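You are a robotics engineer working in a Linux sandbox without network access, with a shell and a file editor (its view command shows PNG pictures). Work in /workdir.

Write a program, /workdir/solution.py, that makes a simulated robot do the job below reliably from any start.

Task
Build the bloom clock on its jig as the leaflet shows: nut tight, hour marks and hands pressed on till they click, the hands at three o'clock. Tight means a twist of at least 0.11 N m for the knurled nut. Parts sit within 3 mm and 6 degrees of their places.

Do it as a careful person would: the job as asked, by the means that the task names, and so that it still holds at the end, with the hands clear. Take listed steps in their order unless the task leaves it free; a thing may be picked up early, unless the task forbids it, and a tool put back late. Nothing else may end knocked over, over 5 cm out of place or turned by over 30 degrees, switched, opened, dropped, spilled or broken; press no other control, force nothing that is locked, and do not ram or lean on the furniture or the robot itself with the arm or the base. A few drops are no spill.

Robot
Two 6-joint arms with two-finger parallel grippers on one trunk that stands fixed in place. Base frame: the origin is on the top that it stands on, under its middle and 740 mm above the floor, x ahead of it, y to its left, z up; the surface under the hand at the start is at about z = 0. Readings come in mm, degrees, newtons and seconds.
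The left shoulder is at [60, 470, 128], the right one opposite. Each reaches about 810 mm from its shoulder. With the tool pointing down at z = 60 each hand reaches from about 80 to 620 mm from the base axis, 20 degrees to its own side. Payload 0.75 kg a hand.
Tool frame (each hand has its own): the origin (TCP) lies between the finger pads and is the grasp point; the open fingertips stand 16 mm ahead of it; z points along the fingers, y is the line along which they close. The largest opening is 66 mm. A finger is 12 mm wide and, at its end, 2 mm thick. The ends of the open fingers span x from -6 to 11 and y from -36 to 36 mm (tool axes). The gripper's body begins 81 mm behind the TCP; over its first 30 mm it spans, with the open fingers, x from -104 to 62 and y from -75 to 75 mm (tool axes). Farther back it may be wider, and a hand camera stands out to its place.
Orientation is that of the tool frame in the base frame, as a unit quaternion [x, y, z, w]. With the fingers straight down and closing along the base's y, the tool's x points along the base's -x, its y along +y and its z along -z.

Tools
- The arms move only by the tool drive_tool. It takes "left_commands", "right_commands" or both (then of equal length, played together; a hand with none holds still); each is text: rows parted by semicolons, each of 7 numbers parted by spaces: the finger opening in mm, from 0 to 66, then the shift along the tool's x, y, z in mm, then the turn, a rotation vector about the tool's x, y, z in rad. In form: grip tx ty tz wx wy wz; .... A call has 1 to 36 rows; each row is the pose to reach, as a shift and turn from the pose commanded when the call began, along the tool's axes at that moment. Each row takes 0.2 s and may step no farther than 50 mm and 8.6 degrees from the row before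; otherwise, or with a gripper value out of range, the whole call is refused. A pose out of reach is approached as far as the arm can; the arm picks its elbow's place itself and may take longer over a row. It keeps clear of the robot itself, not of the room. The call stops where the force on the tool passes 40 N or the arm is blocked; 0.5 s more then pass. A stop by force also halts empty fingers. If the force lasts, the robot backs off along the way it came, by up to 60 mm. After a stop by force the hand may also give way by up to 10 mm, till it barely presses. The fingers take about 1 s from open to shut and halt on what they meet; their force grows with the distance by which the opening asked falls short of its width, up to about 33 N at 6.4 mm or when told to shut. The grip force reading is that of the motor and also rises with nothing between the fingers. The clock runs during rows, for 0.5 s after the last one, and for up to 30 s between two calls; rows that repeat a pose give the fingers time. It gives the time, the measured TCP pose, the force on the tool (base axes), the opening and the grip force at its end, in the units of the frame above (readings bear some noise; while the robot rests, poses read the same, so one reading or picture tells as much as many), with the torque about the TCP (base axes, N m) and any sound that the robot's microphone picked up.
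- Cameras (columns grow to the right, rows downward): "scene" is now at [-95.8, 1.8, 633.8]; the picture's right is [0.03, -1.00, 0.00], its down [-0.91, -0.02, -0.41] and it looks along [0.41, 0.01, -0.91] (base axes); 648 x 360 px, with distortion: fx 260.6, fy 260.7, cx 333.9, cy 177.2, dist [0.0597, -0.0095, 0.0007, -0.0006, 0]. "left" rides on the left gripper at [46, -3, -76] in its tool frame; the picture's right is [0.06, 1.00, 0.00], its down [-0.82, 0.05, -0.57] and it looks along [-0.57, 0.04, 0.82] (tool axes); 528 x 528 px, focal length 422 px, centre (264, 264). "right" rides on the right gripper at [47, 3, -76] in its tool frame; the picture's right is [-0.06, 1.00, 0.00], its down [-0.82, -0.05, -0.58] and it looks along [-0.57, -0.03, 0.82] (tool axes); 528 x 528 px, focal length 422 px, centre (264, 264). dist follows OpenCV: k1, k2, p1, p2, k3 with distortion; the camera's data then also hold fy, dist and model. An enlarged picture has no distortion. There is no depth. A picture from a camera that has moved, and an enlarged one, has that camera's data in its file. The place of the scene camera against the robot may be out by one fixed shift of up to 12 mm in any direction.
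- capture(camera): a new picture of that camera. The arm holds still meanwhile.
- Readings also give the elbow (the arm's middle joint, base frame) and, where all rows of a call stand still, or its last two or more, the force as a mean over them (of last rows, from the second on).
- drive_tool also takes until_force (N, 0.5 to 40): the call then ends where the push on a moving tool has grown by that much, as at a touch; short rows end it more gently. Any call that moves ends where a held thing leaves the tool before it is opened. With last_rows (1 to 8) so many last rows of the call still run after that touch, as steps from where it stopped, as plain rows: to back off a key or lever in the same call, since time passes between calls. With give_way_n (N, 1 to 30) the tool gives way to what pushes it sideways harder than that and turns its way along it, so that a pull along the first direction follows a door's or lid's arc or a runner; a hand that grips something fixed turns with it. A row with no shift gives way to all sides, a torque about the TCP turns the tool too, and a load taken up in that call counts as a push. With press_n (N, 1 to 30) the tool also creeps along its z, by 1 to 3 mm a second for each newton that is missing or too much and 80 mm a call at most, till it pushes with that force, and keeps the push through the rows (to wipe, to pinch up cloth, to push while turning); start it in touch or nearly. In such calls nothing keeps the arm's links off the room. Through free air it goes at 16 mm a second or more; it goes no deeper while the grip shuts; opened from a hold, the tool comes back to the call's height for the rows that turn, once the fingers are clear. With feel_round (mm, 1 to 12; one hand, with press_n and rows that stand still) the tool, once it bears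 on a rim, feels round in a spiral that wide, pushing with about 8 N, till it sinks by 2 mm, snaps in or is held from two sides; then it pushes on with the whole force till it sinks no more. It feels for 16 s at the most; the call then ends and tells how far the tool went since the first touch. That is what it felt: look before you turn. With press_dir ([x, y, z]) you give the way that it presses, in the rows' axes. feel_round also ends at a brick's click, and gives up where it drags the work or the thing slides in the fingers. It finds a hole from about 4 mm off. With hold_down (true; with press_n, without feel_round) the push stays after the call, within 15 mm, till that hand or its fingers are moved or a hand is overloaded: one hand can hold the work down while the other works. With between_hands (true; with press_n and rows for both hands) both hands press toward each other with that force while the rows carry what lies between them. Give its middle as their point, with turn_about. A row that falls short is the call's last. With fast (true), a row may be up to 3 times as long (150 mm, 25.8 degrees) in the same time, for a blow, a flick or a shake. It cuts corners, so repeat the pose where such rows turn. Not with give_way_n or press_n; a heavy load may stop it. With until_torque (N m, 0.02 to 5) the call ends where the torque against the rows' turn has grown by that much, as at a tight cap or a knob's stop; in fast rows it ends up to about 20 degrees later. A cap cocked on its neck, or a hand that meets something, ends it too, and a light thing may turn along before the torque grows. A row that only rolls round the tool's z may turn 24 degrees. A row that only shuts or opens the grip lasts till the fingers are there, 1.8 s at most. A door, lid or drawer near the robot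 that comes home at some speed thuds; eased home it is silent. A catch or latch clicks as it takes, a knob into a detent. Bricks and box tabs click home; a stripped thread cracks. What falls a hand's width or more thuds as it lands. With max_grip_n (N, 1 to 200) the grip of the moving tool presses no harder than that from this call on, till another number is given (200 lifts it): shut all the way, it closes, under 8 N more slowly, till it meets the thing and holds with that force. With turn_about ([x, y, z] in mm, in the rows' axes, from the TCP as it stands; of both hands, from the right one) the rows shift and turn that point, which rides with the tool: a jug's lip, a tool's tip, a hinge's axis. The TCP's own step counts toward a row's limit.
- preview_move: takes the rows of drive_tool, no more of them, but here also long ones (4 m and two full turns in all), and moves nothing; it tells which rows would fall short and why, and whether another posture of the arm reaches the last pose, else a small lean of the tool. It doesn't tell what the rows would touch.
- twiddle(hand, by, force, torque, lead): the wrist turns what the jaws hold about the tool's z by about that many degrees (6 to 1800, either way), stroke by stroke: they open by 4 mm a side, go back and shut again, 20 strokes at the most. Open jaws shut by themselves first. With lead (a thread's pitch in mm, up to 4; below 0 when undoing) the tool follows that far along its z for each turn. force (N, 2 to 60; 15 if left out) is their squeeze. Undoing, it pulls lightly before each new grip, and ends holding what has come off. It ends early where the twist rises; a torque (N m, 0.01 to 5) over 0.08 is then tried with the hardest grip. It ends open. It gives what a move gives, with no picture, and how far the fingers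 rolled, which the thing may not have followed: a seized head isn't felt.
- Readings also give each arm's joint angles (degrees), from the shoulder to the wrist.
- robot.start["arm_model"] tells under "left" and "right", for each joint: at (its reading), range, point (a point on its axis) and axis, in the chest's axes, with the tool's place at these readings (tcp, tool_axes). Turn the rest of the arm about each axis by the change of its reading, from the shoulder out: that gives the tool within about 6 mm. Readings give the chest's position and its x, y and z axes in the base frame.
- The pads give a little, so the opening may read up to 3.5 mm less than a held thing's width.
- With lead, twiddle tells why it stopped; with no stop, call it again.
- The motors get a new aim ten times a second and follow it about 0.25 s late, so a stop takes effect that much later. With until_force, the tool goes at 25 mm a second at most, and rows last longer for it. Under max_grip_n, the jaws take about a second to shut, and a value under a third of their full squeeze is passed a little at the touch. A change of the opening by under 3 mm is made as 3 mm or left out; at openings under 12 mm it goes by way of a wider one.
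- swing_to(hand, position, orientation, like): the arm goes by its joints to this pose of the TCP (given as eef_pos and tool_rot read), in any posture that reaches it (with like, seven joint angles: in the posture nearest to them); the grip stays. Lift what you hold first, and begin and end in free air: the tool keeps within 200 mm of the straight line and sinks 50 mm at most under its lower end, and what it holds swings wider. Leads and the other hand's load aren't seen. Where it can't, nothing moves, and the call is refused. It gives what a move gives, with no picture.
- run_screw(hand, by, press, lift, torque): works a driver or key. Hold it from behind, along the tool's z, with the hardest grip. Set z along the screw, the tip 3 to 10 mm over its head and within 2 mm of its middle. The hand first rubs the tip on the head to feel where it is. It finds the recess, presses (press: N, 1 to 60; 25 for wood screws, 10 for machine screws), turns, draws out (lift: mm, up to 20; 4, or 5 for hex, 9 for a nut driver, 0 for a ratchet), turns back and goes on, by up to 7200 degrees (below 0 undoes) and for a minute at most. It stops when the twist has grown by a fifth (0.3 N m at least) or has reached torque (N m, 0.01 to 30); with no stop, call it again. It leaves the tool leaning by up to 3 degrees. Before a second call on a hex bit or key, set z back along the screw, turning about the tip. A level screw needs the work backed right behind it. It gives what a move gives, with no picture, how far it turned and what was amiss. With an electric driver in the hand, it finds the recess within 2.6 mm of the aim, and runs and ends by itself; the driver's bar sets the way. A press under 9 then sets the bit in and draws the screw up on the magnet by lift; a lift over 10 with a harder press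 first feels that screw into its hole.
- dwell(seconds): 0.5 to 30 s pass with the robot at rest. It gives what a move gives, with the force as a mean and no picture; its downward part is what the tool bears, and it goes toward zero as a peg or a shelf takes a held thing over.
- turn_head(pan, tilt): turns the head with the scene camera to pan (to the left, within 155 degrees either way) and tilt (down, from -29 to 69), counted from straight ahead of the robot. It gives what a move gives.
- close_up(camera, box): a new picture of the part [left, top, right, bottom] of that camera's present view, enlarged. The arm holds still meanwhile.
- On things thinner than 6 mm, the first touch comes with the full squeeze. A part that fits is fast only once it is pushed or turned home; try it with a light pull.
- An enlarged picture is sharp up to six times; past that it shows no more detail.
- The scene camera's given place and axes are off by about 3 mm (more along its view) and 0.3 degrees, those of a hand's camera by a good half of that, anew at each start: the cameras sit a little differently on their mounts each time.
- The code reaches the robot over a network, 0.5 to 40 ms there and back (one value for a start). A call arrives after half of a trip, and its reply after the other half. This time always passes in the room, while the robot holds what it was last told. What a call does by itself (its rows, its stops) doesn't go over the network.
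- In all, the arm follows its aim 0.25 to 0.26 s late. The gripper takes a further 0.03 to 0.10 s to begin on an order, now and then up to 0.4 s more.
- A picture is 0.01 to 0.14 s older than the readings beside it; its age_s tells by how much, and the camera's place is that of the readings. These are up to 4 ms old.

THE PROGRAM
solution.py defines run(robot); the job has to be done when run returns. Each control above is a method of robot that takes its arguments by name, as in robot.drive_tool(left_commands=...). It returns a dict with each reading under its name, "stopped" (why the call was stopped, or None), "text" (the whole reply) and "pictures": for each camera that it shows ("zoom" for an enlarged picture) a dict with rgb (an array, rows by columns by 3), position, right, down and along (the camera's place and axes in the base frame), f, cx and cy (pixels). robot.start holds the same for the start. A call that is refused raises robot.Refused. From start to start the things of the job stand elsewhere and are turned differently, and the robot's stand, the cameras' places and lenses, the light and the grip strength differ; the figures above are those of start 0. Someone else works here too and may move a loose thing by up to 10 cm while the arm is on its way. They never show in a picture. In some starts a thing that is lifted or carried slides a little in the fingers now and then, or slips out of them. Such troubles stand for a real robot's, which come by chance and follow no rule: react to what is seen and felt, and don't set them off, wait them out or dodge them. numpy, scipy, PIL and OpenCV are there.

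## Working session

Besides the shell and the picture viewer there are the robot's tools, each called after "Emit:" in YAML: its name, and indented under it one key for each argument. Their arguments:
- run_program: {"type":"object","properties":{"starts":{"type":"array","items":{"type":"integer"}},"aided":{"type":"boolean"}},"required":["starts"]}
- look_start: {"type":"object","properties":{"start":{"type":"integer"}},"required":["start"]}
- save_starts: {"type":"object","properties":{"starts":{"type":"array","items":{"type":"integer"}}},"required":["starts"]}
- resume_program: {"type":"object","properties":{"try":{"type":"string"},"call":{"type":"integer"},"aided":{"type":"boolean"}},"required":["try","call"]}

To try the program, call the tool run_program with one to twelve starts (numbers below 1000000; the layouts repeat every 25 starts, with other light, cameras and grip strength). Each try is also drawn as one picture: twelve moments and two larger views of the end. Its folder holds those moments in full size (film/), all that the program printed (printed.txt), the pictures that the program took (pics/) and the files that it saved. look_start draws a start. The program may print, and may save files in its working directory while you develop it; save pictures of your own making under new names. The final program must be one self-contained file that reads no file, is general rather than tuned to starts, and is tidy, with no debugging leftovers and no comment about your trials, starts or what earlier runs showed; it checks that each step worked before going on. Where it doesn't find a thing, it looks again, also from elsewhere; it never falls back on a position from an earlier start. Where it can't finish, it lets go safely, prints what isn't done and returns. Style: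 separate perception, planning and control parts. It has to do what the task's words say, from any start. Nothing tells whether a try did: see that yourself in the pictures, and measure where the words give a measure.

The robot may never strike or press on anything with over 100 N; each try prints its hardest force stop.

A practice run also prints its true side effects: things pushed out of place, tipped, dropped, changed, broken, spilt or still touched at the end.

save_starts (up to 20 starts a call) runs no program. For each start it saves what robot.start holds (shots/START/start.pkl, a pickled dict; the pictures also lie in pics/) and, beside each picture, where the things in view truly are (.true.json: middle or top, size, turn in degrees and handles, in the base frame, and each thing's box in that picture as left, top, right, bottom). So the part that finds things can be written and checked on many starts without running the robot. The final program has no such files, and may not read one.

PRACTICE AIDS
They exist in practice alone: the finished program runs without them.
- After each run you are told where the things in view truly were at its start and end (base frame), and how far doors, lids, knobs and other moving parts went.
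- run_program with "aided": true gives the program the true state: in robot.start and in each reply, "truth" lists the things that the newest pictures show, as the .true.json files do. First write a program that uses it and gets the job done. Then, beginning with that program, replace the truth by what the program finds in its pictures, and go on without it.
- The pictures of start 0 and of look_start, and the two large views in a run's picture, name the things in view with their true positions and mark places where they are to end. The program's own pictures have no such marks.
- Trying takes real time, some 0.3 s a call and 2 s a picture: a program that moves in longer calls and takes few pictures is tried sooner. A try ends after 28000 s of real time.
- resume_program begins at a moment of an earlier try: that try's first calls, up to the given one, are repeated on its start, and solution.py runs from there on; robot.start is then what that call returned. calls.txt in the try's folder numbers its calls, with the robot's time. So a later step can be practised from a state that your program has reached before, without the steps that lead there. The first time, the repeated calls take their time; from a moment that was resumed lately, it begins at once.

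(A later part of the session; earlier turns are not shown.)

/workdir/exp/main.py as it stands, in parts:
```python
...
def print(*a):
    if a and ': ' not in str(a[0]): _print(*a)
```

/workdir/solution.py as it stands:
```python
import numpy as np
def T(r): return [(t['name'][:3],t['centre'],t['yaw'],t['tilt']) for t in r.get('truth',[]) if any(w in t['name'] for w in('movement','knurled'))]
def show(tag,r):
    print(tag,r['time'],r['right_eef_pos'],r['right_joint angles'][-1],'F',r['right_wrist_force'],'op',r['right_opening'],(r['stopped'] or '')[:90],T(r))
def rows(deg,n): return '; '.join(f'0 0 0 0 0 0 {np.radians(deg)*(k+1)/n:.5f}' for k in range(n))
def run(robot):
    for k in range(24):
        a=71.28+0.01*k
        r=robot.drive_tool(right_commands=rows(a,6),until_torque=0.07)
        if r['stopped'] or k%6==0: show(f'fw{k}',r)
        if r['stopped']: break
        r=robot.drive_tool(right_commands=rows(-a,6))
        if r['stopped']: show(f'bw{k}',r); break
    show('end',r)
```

```bash
cd /workdir; ls; ls src exp tmp | head -150; cat build.sh final.sh
```

```text
__pycache__
build.sh
ckpt
exp
final.sh
pics
runs
sheet.py
shots
solution.py
src
start0
sub.py
tmp
tr.sh
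why.sh
exp:
aside.py
base.py
calib.py
dev.py
e1.py
e10.py
e11.py
e12.py
e13.py
e14.py
e15.py
e16.py
e17.py
e18.py
e19.py
e2.py
e3.py
e4.py
e5.py
e6.py
e7.py
e8.py
e9.py
fitcal.py
fitcal2.py
fitcal3.py
lean.py
lift.py
main.py
mh.py
mh2.py
nut.py
rings.py
side.py
skip.py
stress.py
stress2.py
trace.py
vis.py
wall.py

src:
a_head.py
b_dims.py
c_geometry.py
d_view.py
d_zedges.py
e_face.py
f_survey.py
g_close.py
j_calibration.py
k_bench.py
l_plan.py
l_transfer.py
l_zface.py
m_arm.py
n_cameras.py
p_rig.py
q_hand.py
r_pair.py
s_job.py
t_run.py

tmp:
a.png
b.png
bands.pkl
c1.py
c2.py
c3.py
c4.py
c5.py
cal0.pkl
cal3.pkl
cal8.pkl
ck.py
dims.py
e1.py
e2.py
ed.py
elbow.pkl
elbow.py
end145.png
f1.py
f2.py
final_056.py
final_061.py
final_065.py
final_068.py
final_070.py
final_073.py
foot.py
fy.py
hd.py
hd2.py
hs.py
j1.py
jig.py
kc.npy
kc.py
kc2.py
leaf.png
lf.py
lf2.py
lint.py
low.py
mh.py
montage.py
mos0.pkl
mos1.pkl
mos10.pkl
mos11.pkl
mos12.pkl
mos13.pkl
mos15.pkl
mos16.pkl
mos2.pkl
mos3.pkl
mos4.pkl
mos5.pkl
mos6.pkl
mos7.pkl
mos8.pkl
mos9.pkl
n1.py
n2.py
n3.py
nutrel.py
nutstat.py
o1.txt
o2.txt
parts.png
r1.pkl
r1.py
reach.py
rel.py
s154.png
s157.png
scenes0.png
scenes1.png
show.py
slides.py
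sq.txt
src_038
src_043
src_046
src_047
src_050
src_054
#!/bin/bash
# build.sh [extra.py]: src/*.py (+ an experiment) -> solution.py
cd /workdir; cat src/*.py $@ > solution.py; python3 -m py_compile solution.py
#!/bin/bash
# the final file: src without the development lines
cd /workdir
cat src/*.py | grep -v '^ *\(trace(\|LOG\|shares = \[round\|shares.append\|checkpoint(\)' | python3 -c "
import sys,re
s=sys.stdin.read()
s=re.sub(r'\n+(# ={20,}\n# [^\n]+\n# ={20,})',r'\n\n\n\1',s)
sys.stdout.write(s)" > solution.py; python3 -m py_compile solution.py
```

```bash
cd /workdir; cat solution.py | head -60; wc -l src/*.py; grep -n "def " src/*.py | grep -i -E "nut|twist|seat|askew|square|centred"
```

```text
import numpy as np
def T(r): return [(t['name'][:3],t['centre'],t['yaw'],t['tilt']) for t in r.get('truth',[]) if any(w in t['name'] for w in('movement','knurled'))]
def show(tag,r):
    print(tag,r['time'],r['right_eef_pos'],r['right_joint angles'][-1],'F',r['right_wrist_force'],'op',r['right_opening'],(r['stopped'] or '')[:90],T(r))
def rows(deg,n): return '; '.join(f'0 0 0 0 0 0 {np.radians(deg)*(k+1)/n:.5f}' for k in range(n))
def run(robot):
    for k in range(24):
        a=71.28+0.01*k
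        r=robot.drive_tool(right_commands=rows(a,6),until_torque=0.07)
        if r['stopped'] or k%6==0: show(f'fw{k}',r)
        if r['stopped']: break
        r=robot.drive_tool(right_commands=rows(-a,6))
        if r['stopped']: show(f'bw{k}',r); break
    show('end',r)
    16 src/a_head.py
    93 src/b_dims.py
   200 src/c_geometry.py
   196 src/d_view.py
   123 src/d_zedges.py
    99 src/e_face.py
   151 src/f_survey.py
   336 src/g_close.py
    71 src/j_calibration.py
   184 src/k_bench.py
   216 src/l_plan.py
   210 src/l_transfer.py
    44 src/l_zface.py
   224 src/m_arm.py
    57 src/n_cameras.py
   141 src/p_rig.py
   346 src/q_hand.py
    93 src/r_pair.py
   340 src/s_job.py
    37 src/t_run.py
  3177 total
src/c_geometry.py:132:def off_the_hour(part, seat):
src/f_survey.py:130:def find_nut(view, bench):
src/g_close.py:71:def nut_outline(kind, view, frame):
src/g_close.py:154:def looks_askew(view, seat):
src/g_close.py:211:def ways_to_ride(nut):
src/g_close.py:317:def measure_seated(view, part):
src/l_transfer.py:25:def squared(held):
src/l_transfer.py:100:def plan_seating(solids, base, held, seats, slack=0.0):
src/l_transfer.py:104:    def room(seat):
src/l_transfer.py:113:def plan_grasps(solids, base, part, seats, final=True):
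src/l_transfer.py:206:def plan_stopovers(bench, eye, base, kind, seats, without=()):
src/l_zface.py:25:def plan_rim_hold(solids, bases, face, seat, bite):
src/m_arm.py:180:    def twist(self, torque):
src/q_hand.py:22:    def height_over(self, seat):
src/q_hand.py:120:    def seat_among(self, seats):
src/q_hand.py:124:    def hover(self, seats):
src/q_hand.py:132:    def set_down(self, seats):
src/q_hand.py:142:    def lower(self, seat):
src/q_hand.py:154:    def thread(self, seat, goal):
src/q_hand.py:163:    def ease_in(self, seat):
src/q_hand.py:184:    def press_in(self, seat, clicks):
src/q_hand.py:214:    def see_seated(self, part):
src/q_hand.py:236:    def stand_over(self, nut, roll):
src/q_hand.py:246:    def see_nut(self, nut):
src/q_hand.py:256:    def grip_nut(self, nut, roll):
src/q_hand.py:268:    def centred(self, nut, seat):
src/q_hand.py:277:    def turn_nut(self, nut, seat):
src/q_hand.py:302:    def undo_nut(self, nut):
src/q_hand.py:308:    def reseat(self, nut, skew):
src/q_hand.py:332:    def release_nut(self, nut, turned):
src/r_pair.py:47:    def take(self, seat, deepest=10.0):
src/s_job.py:42:    def relay(self, part, seats):
src/s_job.py:67:    def take(self, kind, seats):
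src/s_job.py:84:    def bring(self, kind, seats):
src/s_job.py:170:    def leave(self, seat, within):
src/s_job.py:208:    def fit_nut(self):
src/s_job.py:215:    def screw_nut(self, gap=-np.inf):
src/s_job.py:226:    def square_face(self):
src/s_job.py:239:    def is_askew(self):
src/s_job.py:245:    def square_movement(self, turn):
src/s_job.py:254:    def tighten_nut(self):
src/s_job.py:281:    def set_in(self, seat, clicks):
```

```bash
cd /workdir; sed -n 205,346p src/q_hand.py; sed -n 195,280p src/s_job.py
```

```text
        arm.slide(shifted(tool, 4 * UP))
        arm.settle(FINGER_CORNER, top, 0.5, (0.6, 8))
        arm.sink(apply(arm.tool, FINGER_CORNER)[2] - top[2] + 1)
        trace("tap", None, None, off=apply(arm.tool, FINGER_CORNER) - top, opening=arm.opening)
        for force in (15, 22, 28):
            if self.rig.link.clicks <= clicks:
                arm.push(FINGER_CORNER, force, 2.0)
        arm.slide(shifted(arm.tool, HOVER * UP))

    def see_seated(self, part):
        """A part that should be in its seat, as it is seen from near by; None if it is not there."""
        sights, seen = [], None
        while seen is None and len(sights) < 3 and self.look_at(middle_of(part), 170, sights):
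            sights.append(self.arm.tool[:3, :3] @ SIGHT)
            view = self.view_of(part, 8)
            seen = measure_seated(view, part)
            trace("seated", view, seen, part=part)
        return seen

    def let_go(self, pressed=False):
        """Opens the fingers and draws back; gives the part as it was left.

        A part that is pressed in is let go while the hand still bears on it, so that it is not pulled out again.
        """
        part, width, self.held = self.part, width_of(self.held), None
        if not pressed:
            self.arm.relax()
        self.arm.set_grip(min(max(self.arm.opening, width) + RELEASE, WIDE_OPEN))
        self.draw_back()
        return part

    def stand_over(self, nut, roll):
        """Brings the open fingers, straight down, to over the nut."""
        arm, point = self.arm, nut.frame[:3, 3]
        joints = posture(arm.base, pose(point + (HOVER + FINGERTIP_Z) * UP, tool_turn(heading(point - arm.base[:3, 3]))))
        arm.grip = GRIPS["nut"].width + RELEASE
        self.travel(joints if joints is None else np.r_[joints[:5], roll])

    def draw_back(self):
        self.arm.slide(backed(self.arm.tool, HOVER))

    def see_nut(self, nut):
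        """The nut as it is seen on the shaft; if it is not where it was, the clock may have shifted or may lean."""
        for reach, lean in ((4, 1.0), (12, 6.0)):
            view = self.view_of(nut, reach + 2)
            seen = measure_part(view, ways_to_ride(nut), reach, lean, held=True)
            trace("nut", view, seen, part=nut)
            if seen is not None and flat_distance(seen.frame[:3, 3], nut.frame[:3, 3]) < 12:
                return seen
        raise Trouble("the nut is not to be seen on the shaft")

    def grip_nut(self, nut, roll):
        """Takes hold of the nut on its thread, with the wrist at a roll; gives the nut as it is seen."""
        arm = self.arm
        arm.roll_to(roll)
        seen = self.see_nut(nut)
        tips = seen.frame[:3, 3] + 3.5 * UP
        if np.linalg.norm(apply(arm.tool, FINGERTIP_Z * UP) - tips) > 5:
            arm.slide(pose(tips + (FINGERTIP_Z + 2) * UP, arm.tool[:3, :3]))
        arm.settle(FINGERTIP_Z * UP, tips, 0.5, (-0.8, 0.8), UP)
        arm.set_grip(0)
        return seen

    def centred(self, nut, seat):
        """If the gripped nut is off its axis, the clock stands on the nest's brackets, and is drawn back to where it can drop in."""
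        shift = (seat - nut.frame)[:3, 3] * [1, 1, 0]
        if np.linalg.norm(shift) < 3.5:
            return nut
        self.arm.slide(shifted(self.arm.tool, shift))
        trace("centred", None, None, shift=shift)
        return Part("nut", shifted(nut.frame, shift))

    def turn_nut(self, nut, seat):
        """Gives the nut one stroke, and gives it and whether it is tight.

        If it stops low on its thread, it is on the face and gets the final twist; if high, it binds and is turned back.
        """
        arm, tight = self.arm, False
        nut = self.centred(self.grip_nut(nut, -150), seat)
        place, (*stance, begun) = arm.tool[:3, 3], arm.joints
        arm.drive([arm.bearing_down(1.5)])
        try:
            arm.roll_to(150, until_torque=0.07)
        except Stopped:
            # A hand that gives way after a stop takes the clock along, which then has to be set back.
            if np.linalg.norm(arm.tool[:3, 3] - place) > 2.5:
                arm.follow([np.r_[stance, arm.joints[5]]], 3)
                trace("set back", None, None, off=arm.tool[:3, 3] - place)
            height = nut.frame[2, 3] - seat[2, 3] - (arm.joints[5] - begun) / 360 * THREAD_PITCH
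            trace("met", None, None, h=height)
            if height < LOOSE_HEIGHT["nut"] / 2:
                arm.drive([arm.bearing_down(1.0)])
                tight = arm.twist(NUT_TWIST) > 0.85 * NUT_TWIST
            else:
                arm.roll_to(max(arm.aim[5] - 120, -165))
        return self.release_nut(nut, arm.joints[5] - begun), tight

    def undo_nut(self, nut):
        """Undoes the nut by half a turn, and gives it as it then sits."""
        nut = self.grip_nut(nut, 90)
        self.arm.roll_to(-90)
        return self.release_nut(nut, -180)

    def reseat(self, nut, skew):
        """Lifts the clock by its tight nut and lets the askew movement square into the nest, or else back as it was.

        It is first twisted against the brackets in their middle, where its skew is known. Tells whether it has gone in either way.
        """
        arm, seat = self.arm, self.bench.nest
        self.hold(Part("movement", pose(self.grip_nut(nut, 0).frame[:3, 3] - SEAT_HEIGHT["nut"] * UP)))
        try:
            arm.slide(shifted(arm.tool, seat[:3, 3] + 3 * UP - self.part.frame[:3, 3]))
            with suppress(Trouble):
                arm.settle(self.held.frame[:3, 3], seat[:3, 3], 0.4, (-5, -1), UP)
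            arm.twist(NUT_TWIST / 2)
            arm.relax()
            self.hold(Part("movement", pose(self.part.frame[:3, 3], seat[:3, :3] @ rot_z(skew))))
            for turn in (0, 2.5, -2.5, 45 * np.sign(skew)):
                goal = seat @ pose(rotation=rot_z(turn))
                arm.slide(shifted(arm.tool, (15 - self.height_over(seat)) * UP))
                arm.slide(shifted(goal @ inverse(self.held.frame), 15 * UP))
                if self.thread(seat, goal):
                    return True
            return False
        finally:
            self.let_go()

    def release_nut(self, nut, turned):
        self.arm.relax()
        self.arm.set_grip(GRIPS["nut"].width + RELEASE)
        return Part("nut", shifted(nut.frame, -turned / 360 * THREAD_PITCH * UP))

    def recover(self):
        """Gets clear after a mishap, and finds out whether anything is still between the fingers."""
        arm = self.arm
        if self.held is None and arm.grip == 0:
            arm.set_grip(min(arm.opening + RELEASE + 3, WIDE_OPEN))
        if arm.tool[2, 3] < 150:
            arm.follow([raised(arm.base, arm.joints, arm.tool[2, 3] + 45)], 10)
        if self.held is not None and arm.opening < 2:
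            self.held = None
            arm.set_grip(30)
        pair.take(seat)
        pair.lift(FACE_HEIGHT + 60)
        pair.bring_to(shifted(seat, 60 * UP), 5, 20)
        pair.bring_to(shifted(seat, 32 * UP), 0.8)
        pair.bring_to(shifted(seat, 17.5 * UP), 0.5, 4)
        pair.carry(shifted(seat, -1.5 * UP), 3)
        pair.let_go()
        pair.look()
        bench.face = pair.face
        if np.linalg.norm(pair.face[:3, 3] - seat[:3, 3]) > 2.5 or turn_size(inverse(seat) @ pair.face) > 3.5:
            raise Trouble("the face does not lie in its place")
        bench.face = pose([*pair.face[:2, 3], FACE_HEIGHT], rot_z(heading(pair.face[:3, 0])))

    def fit_nut(self):
        nut = Part("nut", shifted(self.bring_to_shaft("nut", np.eye(3)), LOOSE_HEIGHT["nut"] * UP))
        try:
            self.leave(nut.frame, 3.0)
        except Trouble:
            self.bench.fitted.append(self.hand.see_nut(nut))

    def screw_nut(self, gap=-np.inf):
        """Screws the nut down till it is tight, or till no more than a gap is left under it."""
        hand, fitted, seat = self.hand, self.bench.fitted, shifted(self.bench.nest, SEAT_HEIGHT["nut"] * UP)
        hand.stand_over(fitted[-1], -150)
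        for _ in range(14):
            fitted[-1], self.tight = hand.turn_nut(fitted[-1], seat)
            if self.tight or fitted[-1].frame[2, 3] < seat[2, 3] + gap:
                hand.draw_back()
                return
        raise Trouble("the nut does not come down")

    def square_face(self):
        """Turns the face square on its shaft, with the nut eased if it is tight."""
        hand, pair, bench = self.hand, self.pair, self.bench
        if self.tight:
            hand.stand_over(bench.fitted[-1], 90)
            bench.fitted[-1], self.tight = hand.undo_nut(bench.fitted[-1]), False
            hand.draw_back()
            self.rig.find_face()
        seat = pose(bench.face[:3, 3], bench.jig[:3, :3])
        pair.take(seat, deepest=-1.0)
        pair.bring_to(seat, 1.0)
        pair.let_go()

    def is_askew(self):
        """Looks under the face, and tells whether the movement is seen to have been turned in its nest."""
        nest = self.bench.nest
        answers = (looks_askew(view, nest) for hand in self.supply.hands for view in hand.side_views(apply(nest, 12 * UP)))
        return next((answer for answer in answers if answer is not None), False)

    def square_movement(self, turn):
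        """Fixes the face, which is turned by so much, on the askew movement; or, if it is fixed, turns both toward square."""
        hand, nut = self.hand, self.bench.fitted[-1]
        if self.tight:
            hand.stand_over(nut, 0)
            if hand.reseat(nut, min((ASKEW, ASKEW + 90), key=lambda skew: abs(turn - skew))):
                return
        self.screw_nut()

    def tighten_nut(self):
        """Tightens the nut on the face, which has to be square before and after; so has the movement, which may ride up."""
        bench = self.bench
        for _ in range(12):
            self.rig.find_face()
            turn = wrap(heading(bench.face[:3, 0]) - heading(bench.jig[:3, 0]))
            trace("square", None, None, yaw=turn, z=bench.face[2, 3])
            if bench.face[2, 3] > FACE_HEIGHT + 4:
                self.screw_nut()
            elif (self.tight or abs(turn) > 15) and self.is_askew():
                self.square_movement(turn)
            elif abs(turn) > (3.0 if self.tight else 2.0):
                self.square_face()
            elif self.tight:
                return
            else:
                self.screw_nut()
        raise Trouble("the face can't be fixed square")

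    def measure_face(self):
        """Measures the face anew now that it is fixed, and the arm against it."""
        self.rig.make_way()
        self.rig.calibrate_scene([FACE_HEIGHT])
        self.rig.calibrate(self.hand.arm, 5)
        trace("face", None, None, p=self.bench.face[:3, 3], yaw=heading(self.bench.face[:3, 0]), m=self.movement[:3, 3])
        self.movement = pose([*self.bench.face[:2, 3], NEST_FLOOR], self.movement[:3, :3])
```

```bash
cd /workdir; cat src/m_arm.py; cat src/b_dims.py; sed -n 295,312p runs/083_start22/calls.txt | cut -c1-260
```

```text
# ======================================================================================
# Control: one arm
# ======================================================================================

class Link:
    """Passes calls on to the robot, and counts the clicks that it hears; the pop of a part that comes out undoes one."""

    def __init__(self, robot):
        self.robot, self.start, self.clicks = robot, robot.start, 0

    def call(self, name, **arguments):
        try:
            reply = getattr(self.robot, name)(**arguments)
        except self.robot.Refused as refusal:
            raise Trouble(f"the robot refused a call: {refusal}") from None
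        sounds = " ".join(line for line in reply["text"].splitlines() if "heard" in line)
        self.clicks += sounds.count("snap") + sounds.count("click") - sounds.count("pop")
        return reply


class Arm:
    """Drives one arm in true coordinates, allowing for its joints' offsets, sag, friction and softness."""

    STIFFNESS = np.array([2.9, 4.6, 6.0, 0.95, 2.15, 0.25])  # N m for each degree that a joint trails its aim
    SAG = np.array([0, 1.67, 0.81, 4.25, 1.17, 0])  # degrees for each metre of lever
    FRICTION = np.array([0.13, 0.41, 0.39, 0.15, 0.21, 0.14])  # degrees that a moving joint trails by
    LOAD_FRICTION = np.array([0, 0.84, 0, 0, 0, 0])  # and so many more for each metre of lever

    def __init__(self, link, side):
        self.link, self.side = link, side
        self.stated_base = self.base = pose(SHOULDER[side])
        self.offsets = np.zeros(6)
        self.take(link.start)
        self.aim = self.read.copy()
        self.grip = WIDE_OPEN
        self.sticking = np.zeros((2, 6))  # degrees by which each joint has turned out to stick beyond that, either way

    def take(self, reply):
        self.reply = reply
        self.stated = pose(reply[self.side + "_eef_pos"], Rotation.from_quat(reply[self.side + "_tool_rot"]).as_matrix())
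        self.read = joints_for(self.stated_base, self.stated)
        self.opening = reply[self.side + "_opening"]

    @property
    def joints(self):
        return self.read + self.offsets

    @property
    def tool(self):
        return tool_pose(self.base, self.joints)

    def aim_for(self, joints, sense=0):
        """The aim that holds true joint angles, or that just brings each joint there in a sense (-1, 0 or 1)."""
        lever = levers(self.base, joints)
        return joints - self.offsets - self.SAG * lever + sense * (self.FRICTION + self.LOAD_FRICTION * np.abs(lever))

    def bias_for(self, joints, point, force):
        """What has to be added to the aim, in a posture, for a point of the tool frame to push with a force."""
        return joint_torques(self.base, joints, apply(tool_pose(self.base, joints), point), force) / self.STIFFNESS

    def rates(self, point):
        """How a point that rides with the hand moves for a degree of each joint, one row for each."""
        points, axes = joint_axes(self.base, self.joints)
        return np.radians(np.cross(axes, point - points))

    def rows(self, aims):
        back, rows = inverse(tool_pose(self.stated_base, self.aim)), []
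        for aim in aims:
            step = back @ tool_pose(self.stated_base, aim)
            rows.append(" ".join(f"{value:.6f}" for value in (self.grip, *step[:3, 3], *np.radians(turn_vector(step[:3, :3])))))
        return "; ".join(rows)

    def reaches(self, tool):
        """Whether the robot lets the hand come to a pose along its axis, with a little to spare; it may not, near its own base."""
        if flat_distance(tool[:3, 3], self.base[:3, 3]) > 260:
            return True
        tool = shifted(tool, 3 * unit((self.base - tool)[:3, 3] * [1, 1, 0]) - 2 * UP)
        way = [joints_for(self.base, backed(tool, distance)) for distance in (2 * HOVER, HOVER, 0)]
        aims = [*np.linspace(self.aim, self.aim_for(raised(self.base, way[0], 200)), 6), *map(self.aim_for, way)]
        return f" {len(aims)} (row" not in self.link.call("preview_move", **{self.side + "_commands": self.rows(aims)})["text"]

    def drive(self, aims, **options):
        drive_together({self: aims}, **options)

    def rest(self):
        """Makes the place where the arm is its aim, whatever it was told before."""
        self.aim = self.aim_for(self.joints)
        goal = tool_pose(self.stated_base, self.aim)
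        self.take(self.link.call("swing_to", hand=self.side, position=goal[:3, 3].tolist(),
                                 orientation=Rotation.from_matrix(goal[:3, :3]).as_quat().tolist(),
                                 like=np.insert(self.aim * JOINT_SENSE[self.side], 2, 0).tolist()))

    def aims_through(self, postures, start=None):
        """Aims that bring the arm through postures, one for each row, and leave it at ease in the last."""
        steps = np.diff([self.joints if start is None else start, *postures], axis=0)
        aims = [self.aim_for(joints, np.clip(step / 0.01, -1, 1)) for joints, step in zip(postures, steps)]
        return aims + aims[-1:] + [self.aim_for(postures[-1])]

    def follow(self, way, stride=42.0):
        """Goes by its joints through some postures, starting and stopping gently at each."""
        postures = []
        for start, end in zip([self.joints, *way], way):
            length, turn = leg_size(self.base, start, end)
            postures += [start + share * (end - start) for share in gentle_shares(max(length / stride, turn / 7.0))]
        self.drive(self.aims_through(postures))

    def slide(self, goal, stride=8.0):
        """Takes the tool straight to a pose."""
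        self.drive(self.aims_through(plan_slide(self.base, self.tool, goal, stride)))

    def jog(self, change, point):
        """Turns some joints by a little and keeps the others still; learns from where a point of the tool frame gets to."""
        before, sense = apply(self.tool, point), np.sign(change)
        goal, turned = self.joints + change, np.flatnonzero(change)
        entries = (sense[turned] > 0).astype(int), turned
        urge = np.zeros(6)
        urge[turned] = sense[turned] * self.sticking[entries]
        self.drive([self.aim_for(goal, sense) + urge] * 2 + [self.aim_for(goal) + urge / 2])
        rates = self.rates(before)[turned]
        lacking = change[turned] - np.linalg.lstsq(rates.T, apply(self.tool, point) - before, rcond=None)[0]
        self.sticking[entries] = np.clip(self.sticking[entries] + 0.6 * sense[turned] * lacking, -0.1, 0.35)

    def settle(self, point, target, within, short, way=None):
        """Brings a point of the tool frame onto a line through a target, and between two distances short of it.

        Unless another way is given, the line is that along which the shoulder alone moves the point.
        """
        middle, slack = np.mean(short), np.ptp(short) / 2
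        for attempt in range(18):
            here = apply(self.tool, point)
            rates = self.rates(here)
            line = unit(rates[1] if way is None else way)
            along = (target - here) @ line - middle
            aside = target - here - (along + middle) * line
            ease = 1 + max(0, attempt - 5) / 10
            along *= abs(along) > slack * ease
            if np.linalg.norm(aside) < within * ease and not along:
                return
            if attempt == 8:
                self.rest()
                continue
            change = np.array([0, along / (rates[1] @ line), 0, 0, 0, 0])
            rates -= np.outer(rates @ line, line)
            self.jog(change + fewest_joints(rates, aside - change @ rates, 0.7 * within), point)
        raise Trouble("an arm does not come to rest where it should")

    def sink(self, depth):
        """Lowers the hand by the shoulder alone; it bears on what it meets with about 1 N for each mm that is left."""
        aims = [self.bearing_down(share * depth) for share in gentle_shares(depth / 3)]
        self.drive(aims + aims[-1:])

    def shake(self, radius):
        """Takes the hand twice round a small level circle while it bears down lightly."""
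        fine = np.array([1, 0, 0, 1, 1, 0])
        turns = circle(radius, 0, 8)[:, :2] @ np.linalg.pinv(self.rates(self.tool[:3, 3])[:, :2] * fine[:, None])
        urge = self.FRICTION * np.clip((turns - np.roll(turns, 1, 0)) / 0.01, -1, 1)
        self.drive(list(self.bearing_down(1.5) + turns + urge) * 2 + [self.bearing_down(1.5)])

    def bearing_down(self, depth):
        """The aim at which the hand follows by so many mm if what it bears on gives way."""
        shoulder = np.eye(6)[1]
        return self.aim_for(self.joints - depth / self.rates(self.tool[:3, 3])[1, 2] * shoulder, shoulder)

    def relax(self):
        self.drive([self.aim_for(self.joints)])

    def push(self, point, force, depth):
        """Pushes down with a point of the tool frame, ever harder up to a force, and eases off."""
        base, bias = self.bearing_down(depth), self.bias_for(self.joints, point, -force * UP)
        self.drive([base + share * bias for share in (0.2, 0.4, 0.6, 0.8, 1, 1, 1, 0.5, 0)])
        trace("push", None, None, force=force, F=self.reply[self.side + "_wrist_force"], p=apply(self.tool, point))

    def roll_to(self, angle, **options):
        """Rolls the hand about its own axis, to an angle of the last joint."""
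        count = int(abs(angle - self.aim[5]) / (12 if options else 22)) + 1
        self.drive([np.r_[self.aim[:5], value] for value in np.linspace(self.aim[5], angle, count + 1)[1:]], **options)

    def twist(self, torque):
        """Rolls on by small steps till the hand twists this hard, or has slipped far; gives the hardest twist that it felt."""
        felt = 0.0
        for _ in range(100):
            self.drive([self.aim + max(torque - felt, 0.08) / self.STIFFNESS[5] * np.eye(6)[5]] * 3)
            felt = max(felt, -np.dot(self.reply[self.side + "_ft_torque"], self.tool[:3, 2]))
            trace("twist", None, None, q=self.joints[5], tq=self.reply[self.side + "_ft_torque"])
            if felt >= torque or self.aim[5] > JOINT_HIGH[5]:
                break
        return felt

    def set_grip(self, opening, squeeze=200):
        self.grip = opening
        self.drive([self.aim] * 2, max_grip_n=squeeze)


def short_steps(aims):
    """The same aims for each arm, with more between them wherever a row would be too long."""
    lines = {arm: np.array([arm.aim, *rows]) for arm, rows in aims.items()}
    sizes = []
    for arm, line in lines.items():
        tools = [tool_pose(arm.stated_base, aim) for aim in line]
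        steps = [inverse(before) @ after for before, after in zip(tools, tools[1:])]
        turns = np.where(np.abs(np.diff(line[:, :5], axis=0)).max(1) < 1e-9, 23.0, 8.2)
        sizes.append([max(np.linalg.norm(step[:3, 3]) / 48, turn_size(step) / most) for step, most in zip(steps, turns)])
    counts = np.max(sizes, 0).astype(int) + 1
    return {arm: [aim for before, after, count in zip(line, line[1:], counts) for aim in np.linspace(before, after, count + 1)[1:]]
            for arm, line in lines.items()}


def drive_together(aims, **options):
    """Sends joint aims, one for each row, to one arm or to both."""
    aims = short_steps(aims)
    link, count = next((arm.link, len(rows)) for arm, rows in aims.items())
    for first in range(0, count, 36):
        parts = {arm: rows[first:first + 36] for arm, rows in aims.items()}
        reply = link.call("drive_tool", **{arm.side + "_commands": arm.rows(rows) for arm, rows in parts.items()}, **options)
        for arm, rows in parts.items():
            arm.take(reply)
            arm.aim = np.array(rows[-1])
        if reply["stopped"] or "out of reach" in reply["text"]:
            for arm in aims:
                arm.rest()
        if reply["stopped"]:
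            raise Stopped(f"an arm was stopped: {reply['stopped']}")
# ======================================================================================
# Dimensions of the robot and of the kit
# ======================================================================================

SHOULDER = {"left": np.array([60.0, 470.0, 128.0]), "right": np.array([60.0, -470.0, 128.0])}
JOINT_SENSE = {"left": np.array([-1, 1, 1, -1, 1, -1]), "right": np.ones(6)}
UPPER_ARM = np.array([59.55, 0.0, 300.0])
FOREARM = 300.0
WRIST_TO_TCP = 200.0
# The ranges in which the joints are used; the elbow and the wrist always stay bent.
JOINT_LOW = np.array([-120, -90, 38, -110, 20, -172])
JOINT_HIGH = np.array([150, 66, 168, 110, 120, 172])
# The right elbow's joint has to stay on this side for the upper arm to be clear of the wall.
ELBOW_LEAST_Y = -502.0
WIDE_OPEN = 66.0
CAMERA_PLACE = {"left": np.array([46.44, -2.77, -76.1]), "right": np.array([46.44, 2.77, -76.1])}
FINGERTIP_Z = 16.0
FINGERTIPS, FINGER_CORNER = np.array([3.45, 0.0, FINGERTIP_Z]), np.array([-1.4, 0.0, FINGERTIP_Z])
# Sections of a finger: height over its end, least and most x, inner and outer y beyond half the opening.
FINGER = np.array([[0, -1.6, 8.5, -0.2, 1.2], [70, -28, 27, 7, 30], [92, -20, 20, 7, 30]])
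# The rest of a hand as boxes in its tool frame: rail, camera, bracket, wrist.
HAND_BOXES = [((-42, -78, -105), (30, 78, -74)), ((20, -14, -102), (62, 14, -74)),
              ((-106, -31, -148), (-30, 31, -92)), ((-45, -33, -235), (35, 33, -100))]
LINK_RADIUS = 40.0
# Each arm stands on an eight-sided plate.
FOOT_HALF, FOOT_TOP, COLUMN_RADIUS, COLUMN_TOP = 101.0, 20.0, 80.0, 165.0

# The part of the table on which the kit may lie.
BENCH_LOW, BENCH_HIGH = np.array([-10.0, -660.0]), np.array([680.0, 350.0])
LEAFLET_HALF_WIDTH, LEAFLET_HEIGHT, LEAFLET_LEAN = 215.0, 270.0, 33.0
BOARD_HALF, BOARD_TOP = (57.0, 92.5), 12.0
BOARD_POST = np.array([0.0, -74.5, 0.0])

# The jig's frame lies on the table under its middle, with x toward twelve o'clock.
JIG_RADIUS, JIG_TOP = 95.0, 12.0
JIG_SCREWS = np.array([[0, 62.1, 13.0], [0, -62.1, 13.0]])
POST_CIRCLE, POST_RADIUS, POST_TOP = 84.0, 5.0, 58.8
# The jig is screwed to the bench. In its frame: the wall, and the next work place with the corner of its leaflet.
WALL_Y, NEIGHBOUR_Y, NEIGHBOUR_LEAFLET = -541.0, 400.0, np.array([165.0, 455.0, 0.0])
NEST_OUTER, NEST_INNER, NEST_GAP, NEST_FLOOR, NEST_TOP = 33.9, 28.75, 14.2, 40.0, 48.5
# The movement also fits with its corners between the nest's brackets; the nut's twist then leaves it turned by so much.
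ASKEW = -54.0

FACE_RADIUS = 90.0
FACE_THICKNESS = 6.0
FACE_REST_RADIUS, FACE_REST_TOP = 48.0, 45.0
# The face's frame lies in its painted side, with x toward twelve o'clock.
HOUR_HOLES = np.array([[74 * np.cos(hour * np.pi / 6), -74 * np.sin(hour * np.pi / 6), 0] for hour in range(12)])
RING_RADII = {"large mark": (4.4, 6.0), "small mark": (2.9, 4.5)}
HOUR_SIZE = ["small mark" if hour % 3 else "large mark" for hour in range(12)]

# How pink the painting is near the rim, every half hour from twelve on, as on the leaflet.
PINKNESS = np.array([0, 0, 1, 1, 1, 1, 1, 8, 3, 3, 7, 9, 7, 0, 1, 0, 2, 4, 6, 3, 0, 1, 0, 0])

# A part's frame lies in the middle of its foot, with z up its axis; a clock hand points along x.
Part = namedtuple("Part", "kind frame")
# The round pieces of each part, as (radius, height) of their edges from the foot up.
PIECES = {
    "small mark": [[(1.7, 0), (2.7, 1), (2.7, 5)], [(6.5, 5), (6.5, 12.8), (5.3, 14)]],
    "large mark": [[(3.2, 0), (4.2, 1), (4.2, 5)], [(9.5, 5), (9.5, 12.8), (8.3, 14)]],
    "washer": [[(12.7, 0), (13, 0.3), (13, 2.7), (12.7, 3)]],
    "nut": [[(10.5, 0), (11, 0.5), (11, 8.5), (10.5, 9)]],
    "hour hand": [[(6.97, 0), (6.97, 7.55), (6.53, 8)]],
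    "minute hand": [[(6.97, 0), (6.97, 7.55), (6.53, 8)]],
    "movement": [[(4, 16), (4, 32.7), (3, 34.7)], [(2.5, 34.7), (2.5, 42.6), (1.9, 43.3)], [(1.5, 43.3), (1.5, 49.3), (0.9, 50)]],
}
BORE = {"washer": 4.45, "nut": 4.33, "hour hand": 2.69, "minute hand": 1.67}
NUT_COUNTERSINK = 5.39  # on its underside
BLADE_LENGTH = {"hour hand": 47.0, "minute hand": 66.0}
BLADE_HALF_WIDTH = {"hour hand": 5.45, "minute hand": 4.0}
KIT = {"movement": 1, "washer": 1, "nut": 1, "mark": 12, "hand": 2}
MARKS = ("small mark", "large mark")
ROUND = (*MARKS, "washer", "nut")
PRESSED = (*MARKS, *BLADE_LENGTH)
# Where a part is gripped: its width there, the height of that piece's middle, how far down the fingertips
# may reach, and the squeeze.
Grip = namedtuple("Grip", "width middle lowest squeeze")
GRIPS = {"small mark": Grip(13, 9.5, 6.8, 200), "large mark": Grip(19, 9.5, 6.8, 200), "washer": Grip(26, 1.5, 0.7, 6),
         "nut": Grip(22, 4.5, 2.2, 200), "hour hand": Grip(14, 4, 2.6, 200), "minute hand": Grip(14, 4, 2.6, 200),
         "movement": Grip(8, 25, 20, 200)}
CASE_HALF, CASE_TOP = 28.0, 16.0
CASE_BOX = np.array([(-CASE_HALF, -CASE_HALF, 0), (CASE_HALF, CASE_HALF, CASE_TOP)])
MARK_PIN = 5.0
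# The heights over its seat at which a part meets something that it has to slip into or onto, and how true it must be there.
GATES = {"small mark": [(5.0, 0.35)], "large mark": [(5.0, 0.35)], "movement": [(8.5, 0.35)], "washer": [(34.0, 1.0), (18.7, 0.4)],
         "nut": [(25.0, 1.0), (9.7, 0.4)], "hour hand": [(15.0, 0.6), (8.3, 0.3)], "minute hand": [(7.0, 0.3)]}
# How high over its seat a part comes to rest before it is pressed or screwed on.
LOOSE_HEIGHT = {"small mark": 1.0, "large mark": 1.0, "movement": 0.0, "washer": 0.0, "nut": 6.1, "hour hand": 1.0, "minute hand": 1.0}
# The heights of the seats over the movement's foot.
SEAT_HEIGHT = {"washer": 16.0, "nut": 25.0, "hour hand": 35.0, "minute hand": 43.3}
FACE_HEIGHT = NEST_FLOOR + 25.0
NUT_TWIST, THREAD_PITCH = 0.22, 1.0
WASHER_REST = 21.0
295 338.1 s dwell
296 343.9 s drive_tool
297 344.6 s drive_tool
298 344.6 s close_up
299 346.8 s drive_tool
300 347.9 s drive_tool
301 349.0 s drive_tool
302 349.8 s drive_tool
303 356.3 s drive_tool
304 357.0 s drive_tool
305 358.1 s drive_tool
306 361.5 s drive_tool
307 361.5 s close_up
308 362.7 s drive_tool
309 363.4 s drive_tool
310 365.0 s drive_tool
311 365.8 s swing_to
312 367.5 s drive_tool
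```

```bash
cd /workdir; cat > solution.py <<'EOF'
import numpy as np
def T(r): return [(t['name'][:3],t['centre'],t['yaw'],t['tilt']) for t in r.get('truth',[]) if any(w in t['name'] for w in('movement','knurled'))]
def show(tag,r):
    print(tag,r['time'],r['right_eef_pos'],r['right_joint angles'][-1],'F',r['right_wrist_force'],'op',r['right_opening'],(r['stopped'] or '')[:90],T(r))
def rows(deg,n): return '; '.join(f'0 0 0 0 0 0 {np.radians(deg)*(k+1)/n:.5f}' for k in range(n))
def run(robot):
    show('dwell',robot.dwell(seconds=3))
    r=robot.drive_tool(right_commands=rows(71.28,6),until_torque=0.07)
    show('fw',r)
EOF
grep -n -i -E "stop|slid|slip" runs/083_start22/printed.txt | head -20 | cut -c1-250; grep -n " nut " runs/083_start22/printed.txt | head -12 | cut -c1-330
```

```text
(no output)
```

Emit:
resume_program:
  try: "083_start22"
  call: 309
  aided: true

```text
start 22: the program ran to its end; ended at 369 s after 2 calls; force stops 0; side effects: ck nut is still touched; picture: runs/087_start22/film.png
truly, at the start (base frame, mm): clock movement middle [127.0, -196.0, 25.0], turned -140.0 degrees; rubber washer middle [335.0, -376.0, 23.0], turned -90.0 degrees; painted clock face middle [390.0, 168.0, 48.0], turned -97.0 degrees; knurled nut middle [206.0, -165.0, 5.0], turned 142.0 degrees; large hour mark middle [416.0, -174.0, 7.0], turned -36.0 degrees; small hour mark middle [298.0, -230.0, 14.0], turned -90.0 degrees; small hour mark middle [298.0, -266.0, 14.0], turned -90.0 degrees; large hour mark middle [496.0, -122.0, 7.0], turned -117.0 degrees; small hour mark middle [298.0, -302.0, 14.0], turned -90.0 degrees; small hour mark middle [298.0, -338.0, 14.0], turned -90.0 degrees; large hour mark middle [370.0, -302.0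, 14.0], turned -90.0 degrees; large hour mark middle [547.0, -312.0, 7.0], turned -14.0 degrees; hour hand middle [98.0, -296.0, 4.0], turned -144.0 degrees; minute hand middle [359.0, -420.0, 4.0], turned -90.0 degrees; oak frame strip middle [312.0, 463.0, 11.0], turned -179.0 degrees; oak frame strip middle [308.0, 515.0, 11.0], turned 0.0 degrees
truly, at the end (base frame, mm): clock movement middle [307.0, -63.0, 70.0], turned -135.0 degrees; painted clock face middle [308.0, -62.0, 67.0], turned -81.0 degrees; knurled nut middle [306.0, -62.0, 79.0], turned 128.0 degrees; large hour mark middle [416.0, -174.0, 7.0], turned -36.0 degrees; large hour mark middle [370.0, -302.0, 14.0], turned -90.0 degrees; hour hand middle [98.0, -296.0, 4.0], turned -144.0 degrees; minute hand middle [359.0, -420.0, 4.0], turned -90.0 degrees; face rest middle [390.0, 168.0, 23.0], turned -97.0 degrees; pin holder middle [334.0, -302.0, 13.0], turned -90.0 degrees; oak frame strip middle [312.0, 359.0, 11.0], turned 180.0 degrees; oak frame strip middle [308.0, 411.0, 11.0], turned -1.0 degrees; oak frame strip middle [312.0, 463.0, 11.0], turned -179.0 degrees; leaflet middle [635.0, -59.0, 133.0], turned -90.0 degrees; oak frame strip middle [308.0, 515.0, 11.0], turned 0.0 degrees; black mounting board middle [318.0, 690.0, 18.0], turned -90.0 degrees
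dwell 366.9 [308.1, -61.4, 87.6] -149.9 F [-1.3, -1.9, 1.1] op 20.6  [('clo', [309.0, -62.0, 71.0], -136.0, 5), ('knu', [308.0, -62.0, 81.0], -160.0, 5)]
fw 369.0 [306.5, -60.7, 86.2] -79.2 F [-1.5, 1.6, 0.8] op 20.6  [('clo', [307.0, -63.0, 70.0], -135.0, 3), ('knu', [306.0, -62.0, 79.0], 128.0, 3)]
```

```bash
cd /workdir; cat > solution.py <<'EOF'
import numpy as np, os
def T(r): return [(t['name'][:3],t['centre'],t['yaw'],t['tilt']) for t in r.get('truth',[]) if any(w in t['name'] for w in('movement','knurled'))]
def show(tag,r):
    print(tag,r['time'],r['right_eef_pos'],r['right_joint angles'][-1],'F',r['right_wrist_force'],'op',r['right_opening'],r['right_grasp_force'],(r.get('stopped') or '')[:90],T(r))
def rows(deg,n): return '; '.join(f'0 0 0 0 0 0 {np.radians(deg)*(k+1)/n:.5f}' for k in range(n))
def run(robot):
    show('grip',robot.drive_tool(right_commands='0 0 0 0 0 0 0; 0 0 0 0 0 0 0',max_grip_n=8))
    show('bear',robot.drive_tool(right_commands='0 0 0 2.5 0 0 0'))
    r=robot.drive_tool(right_commands=rows(297,25),until_torque=0.07)
    show('fw',r)
EOF
```

```text
(no output)
```

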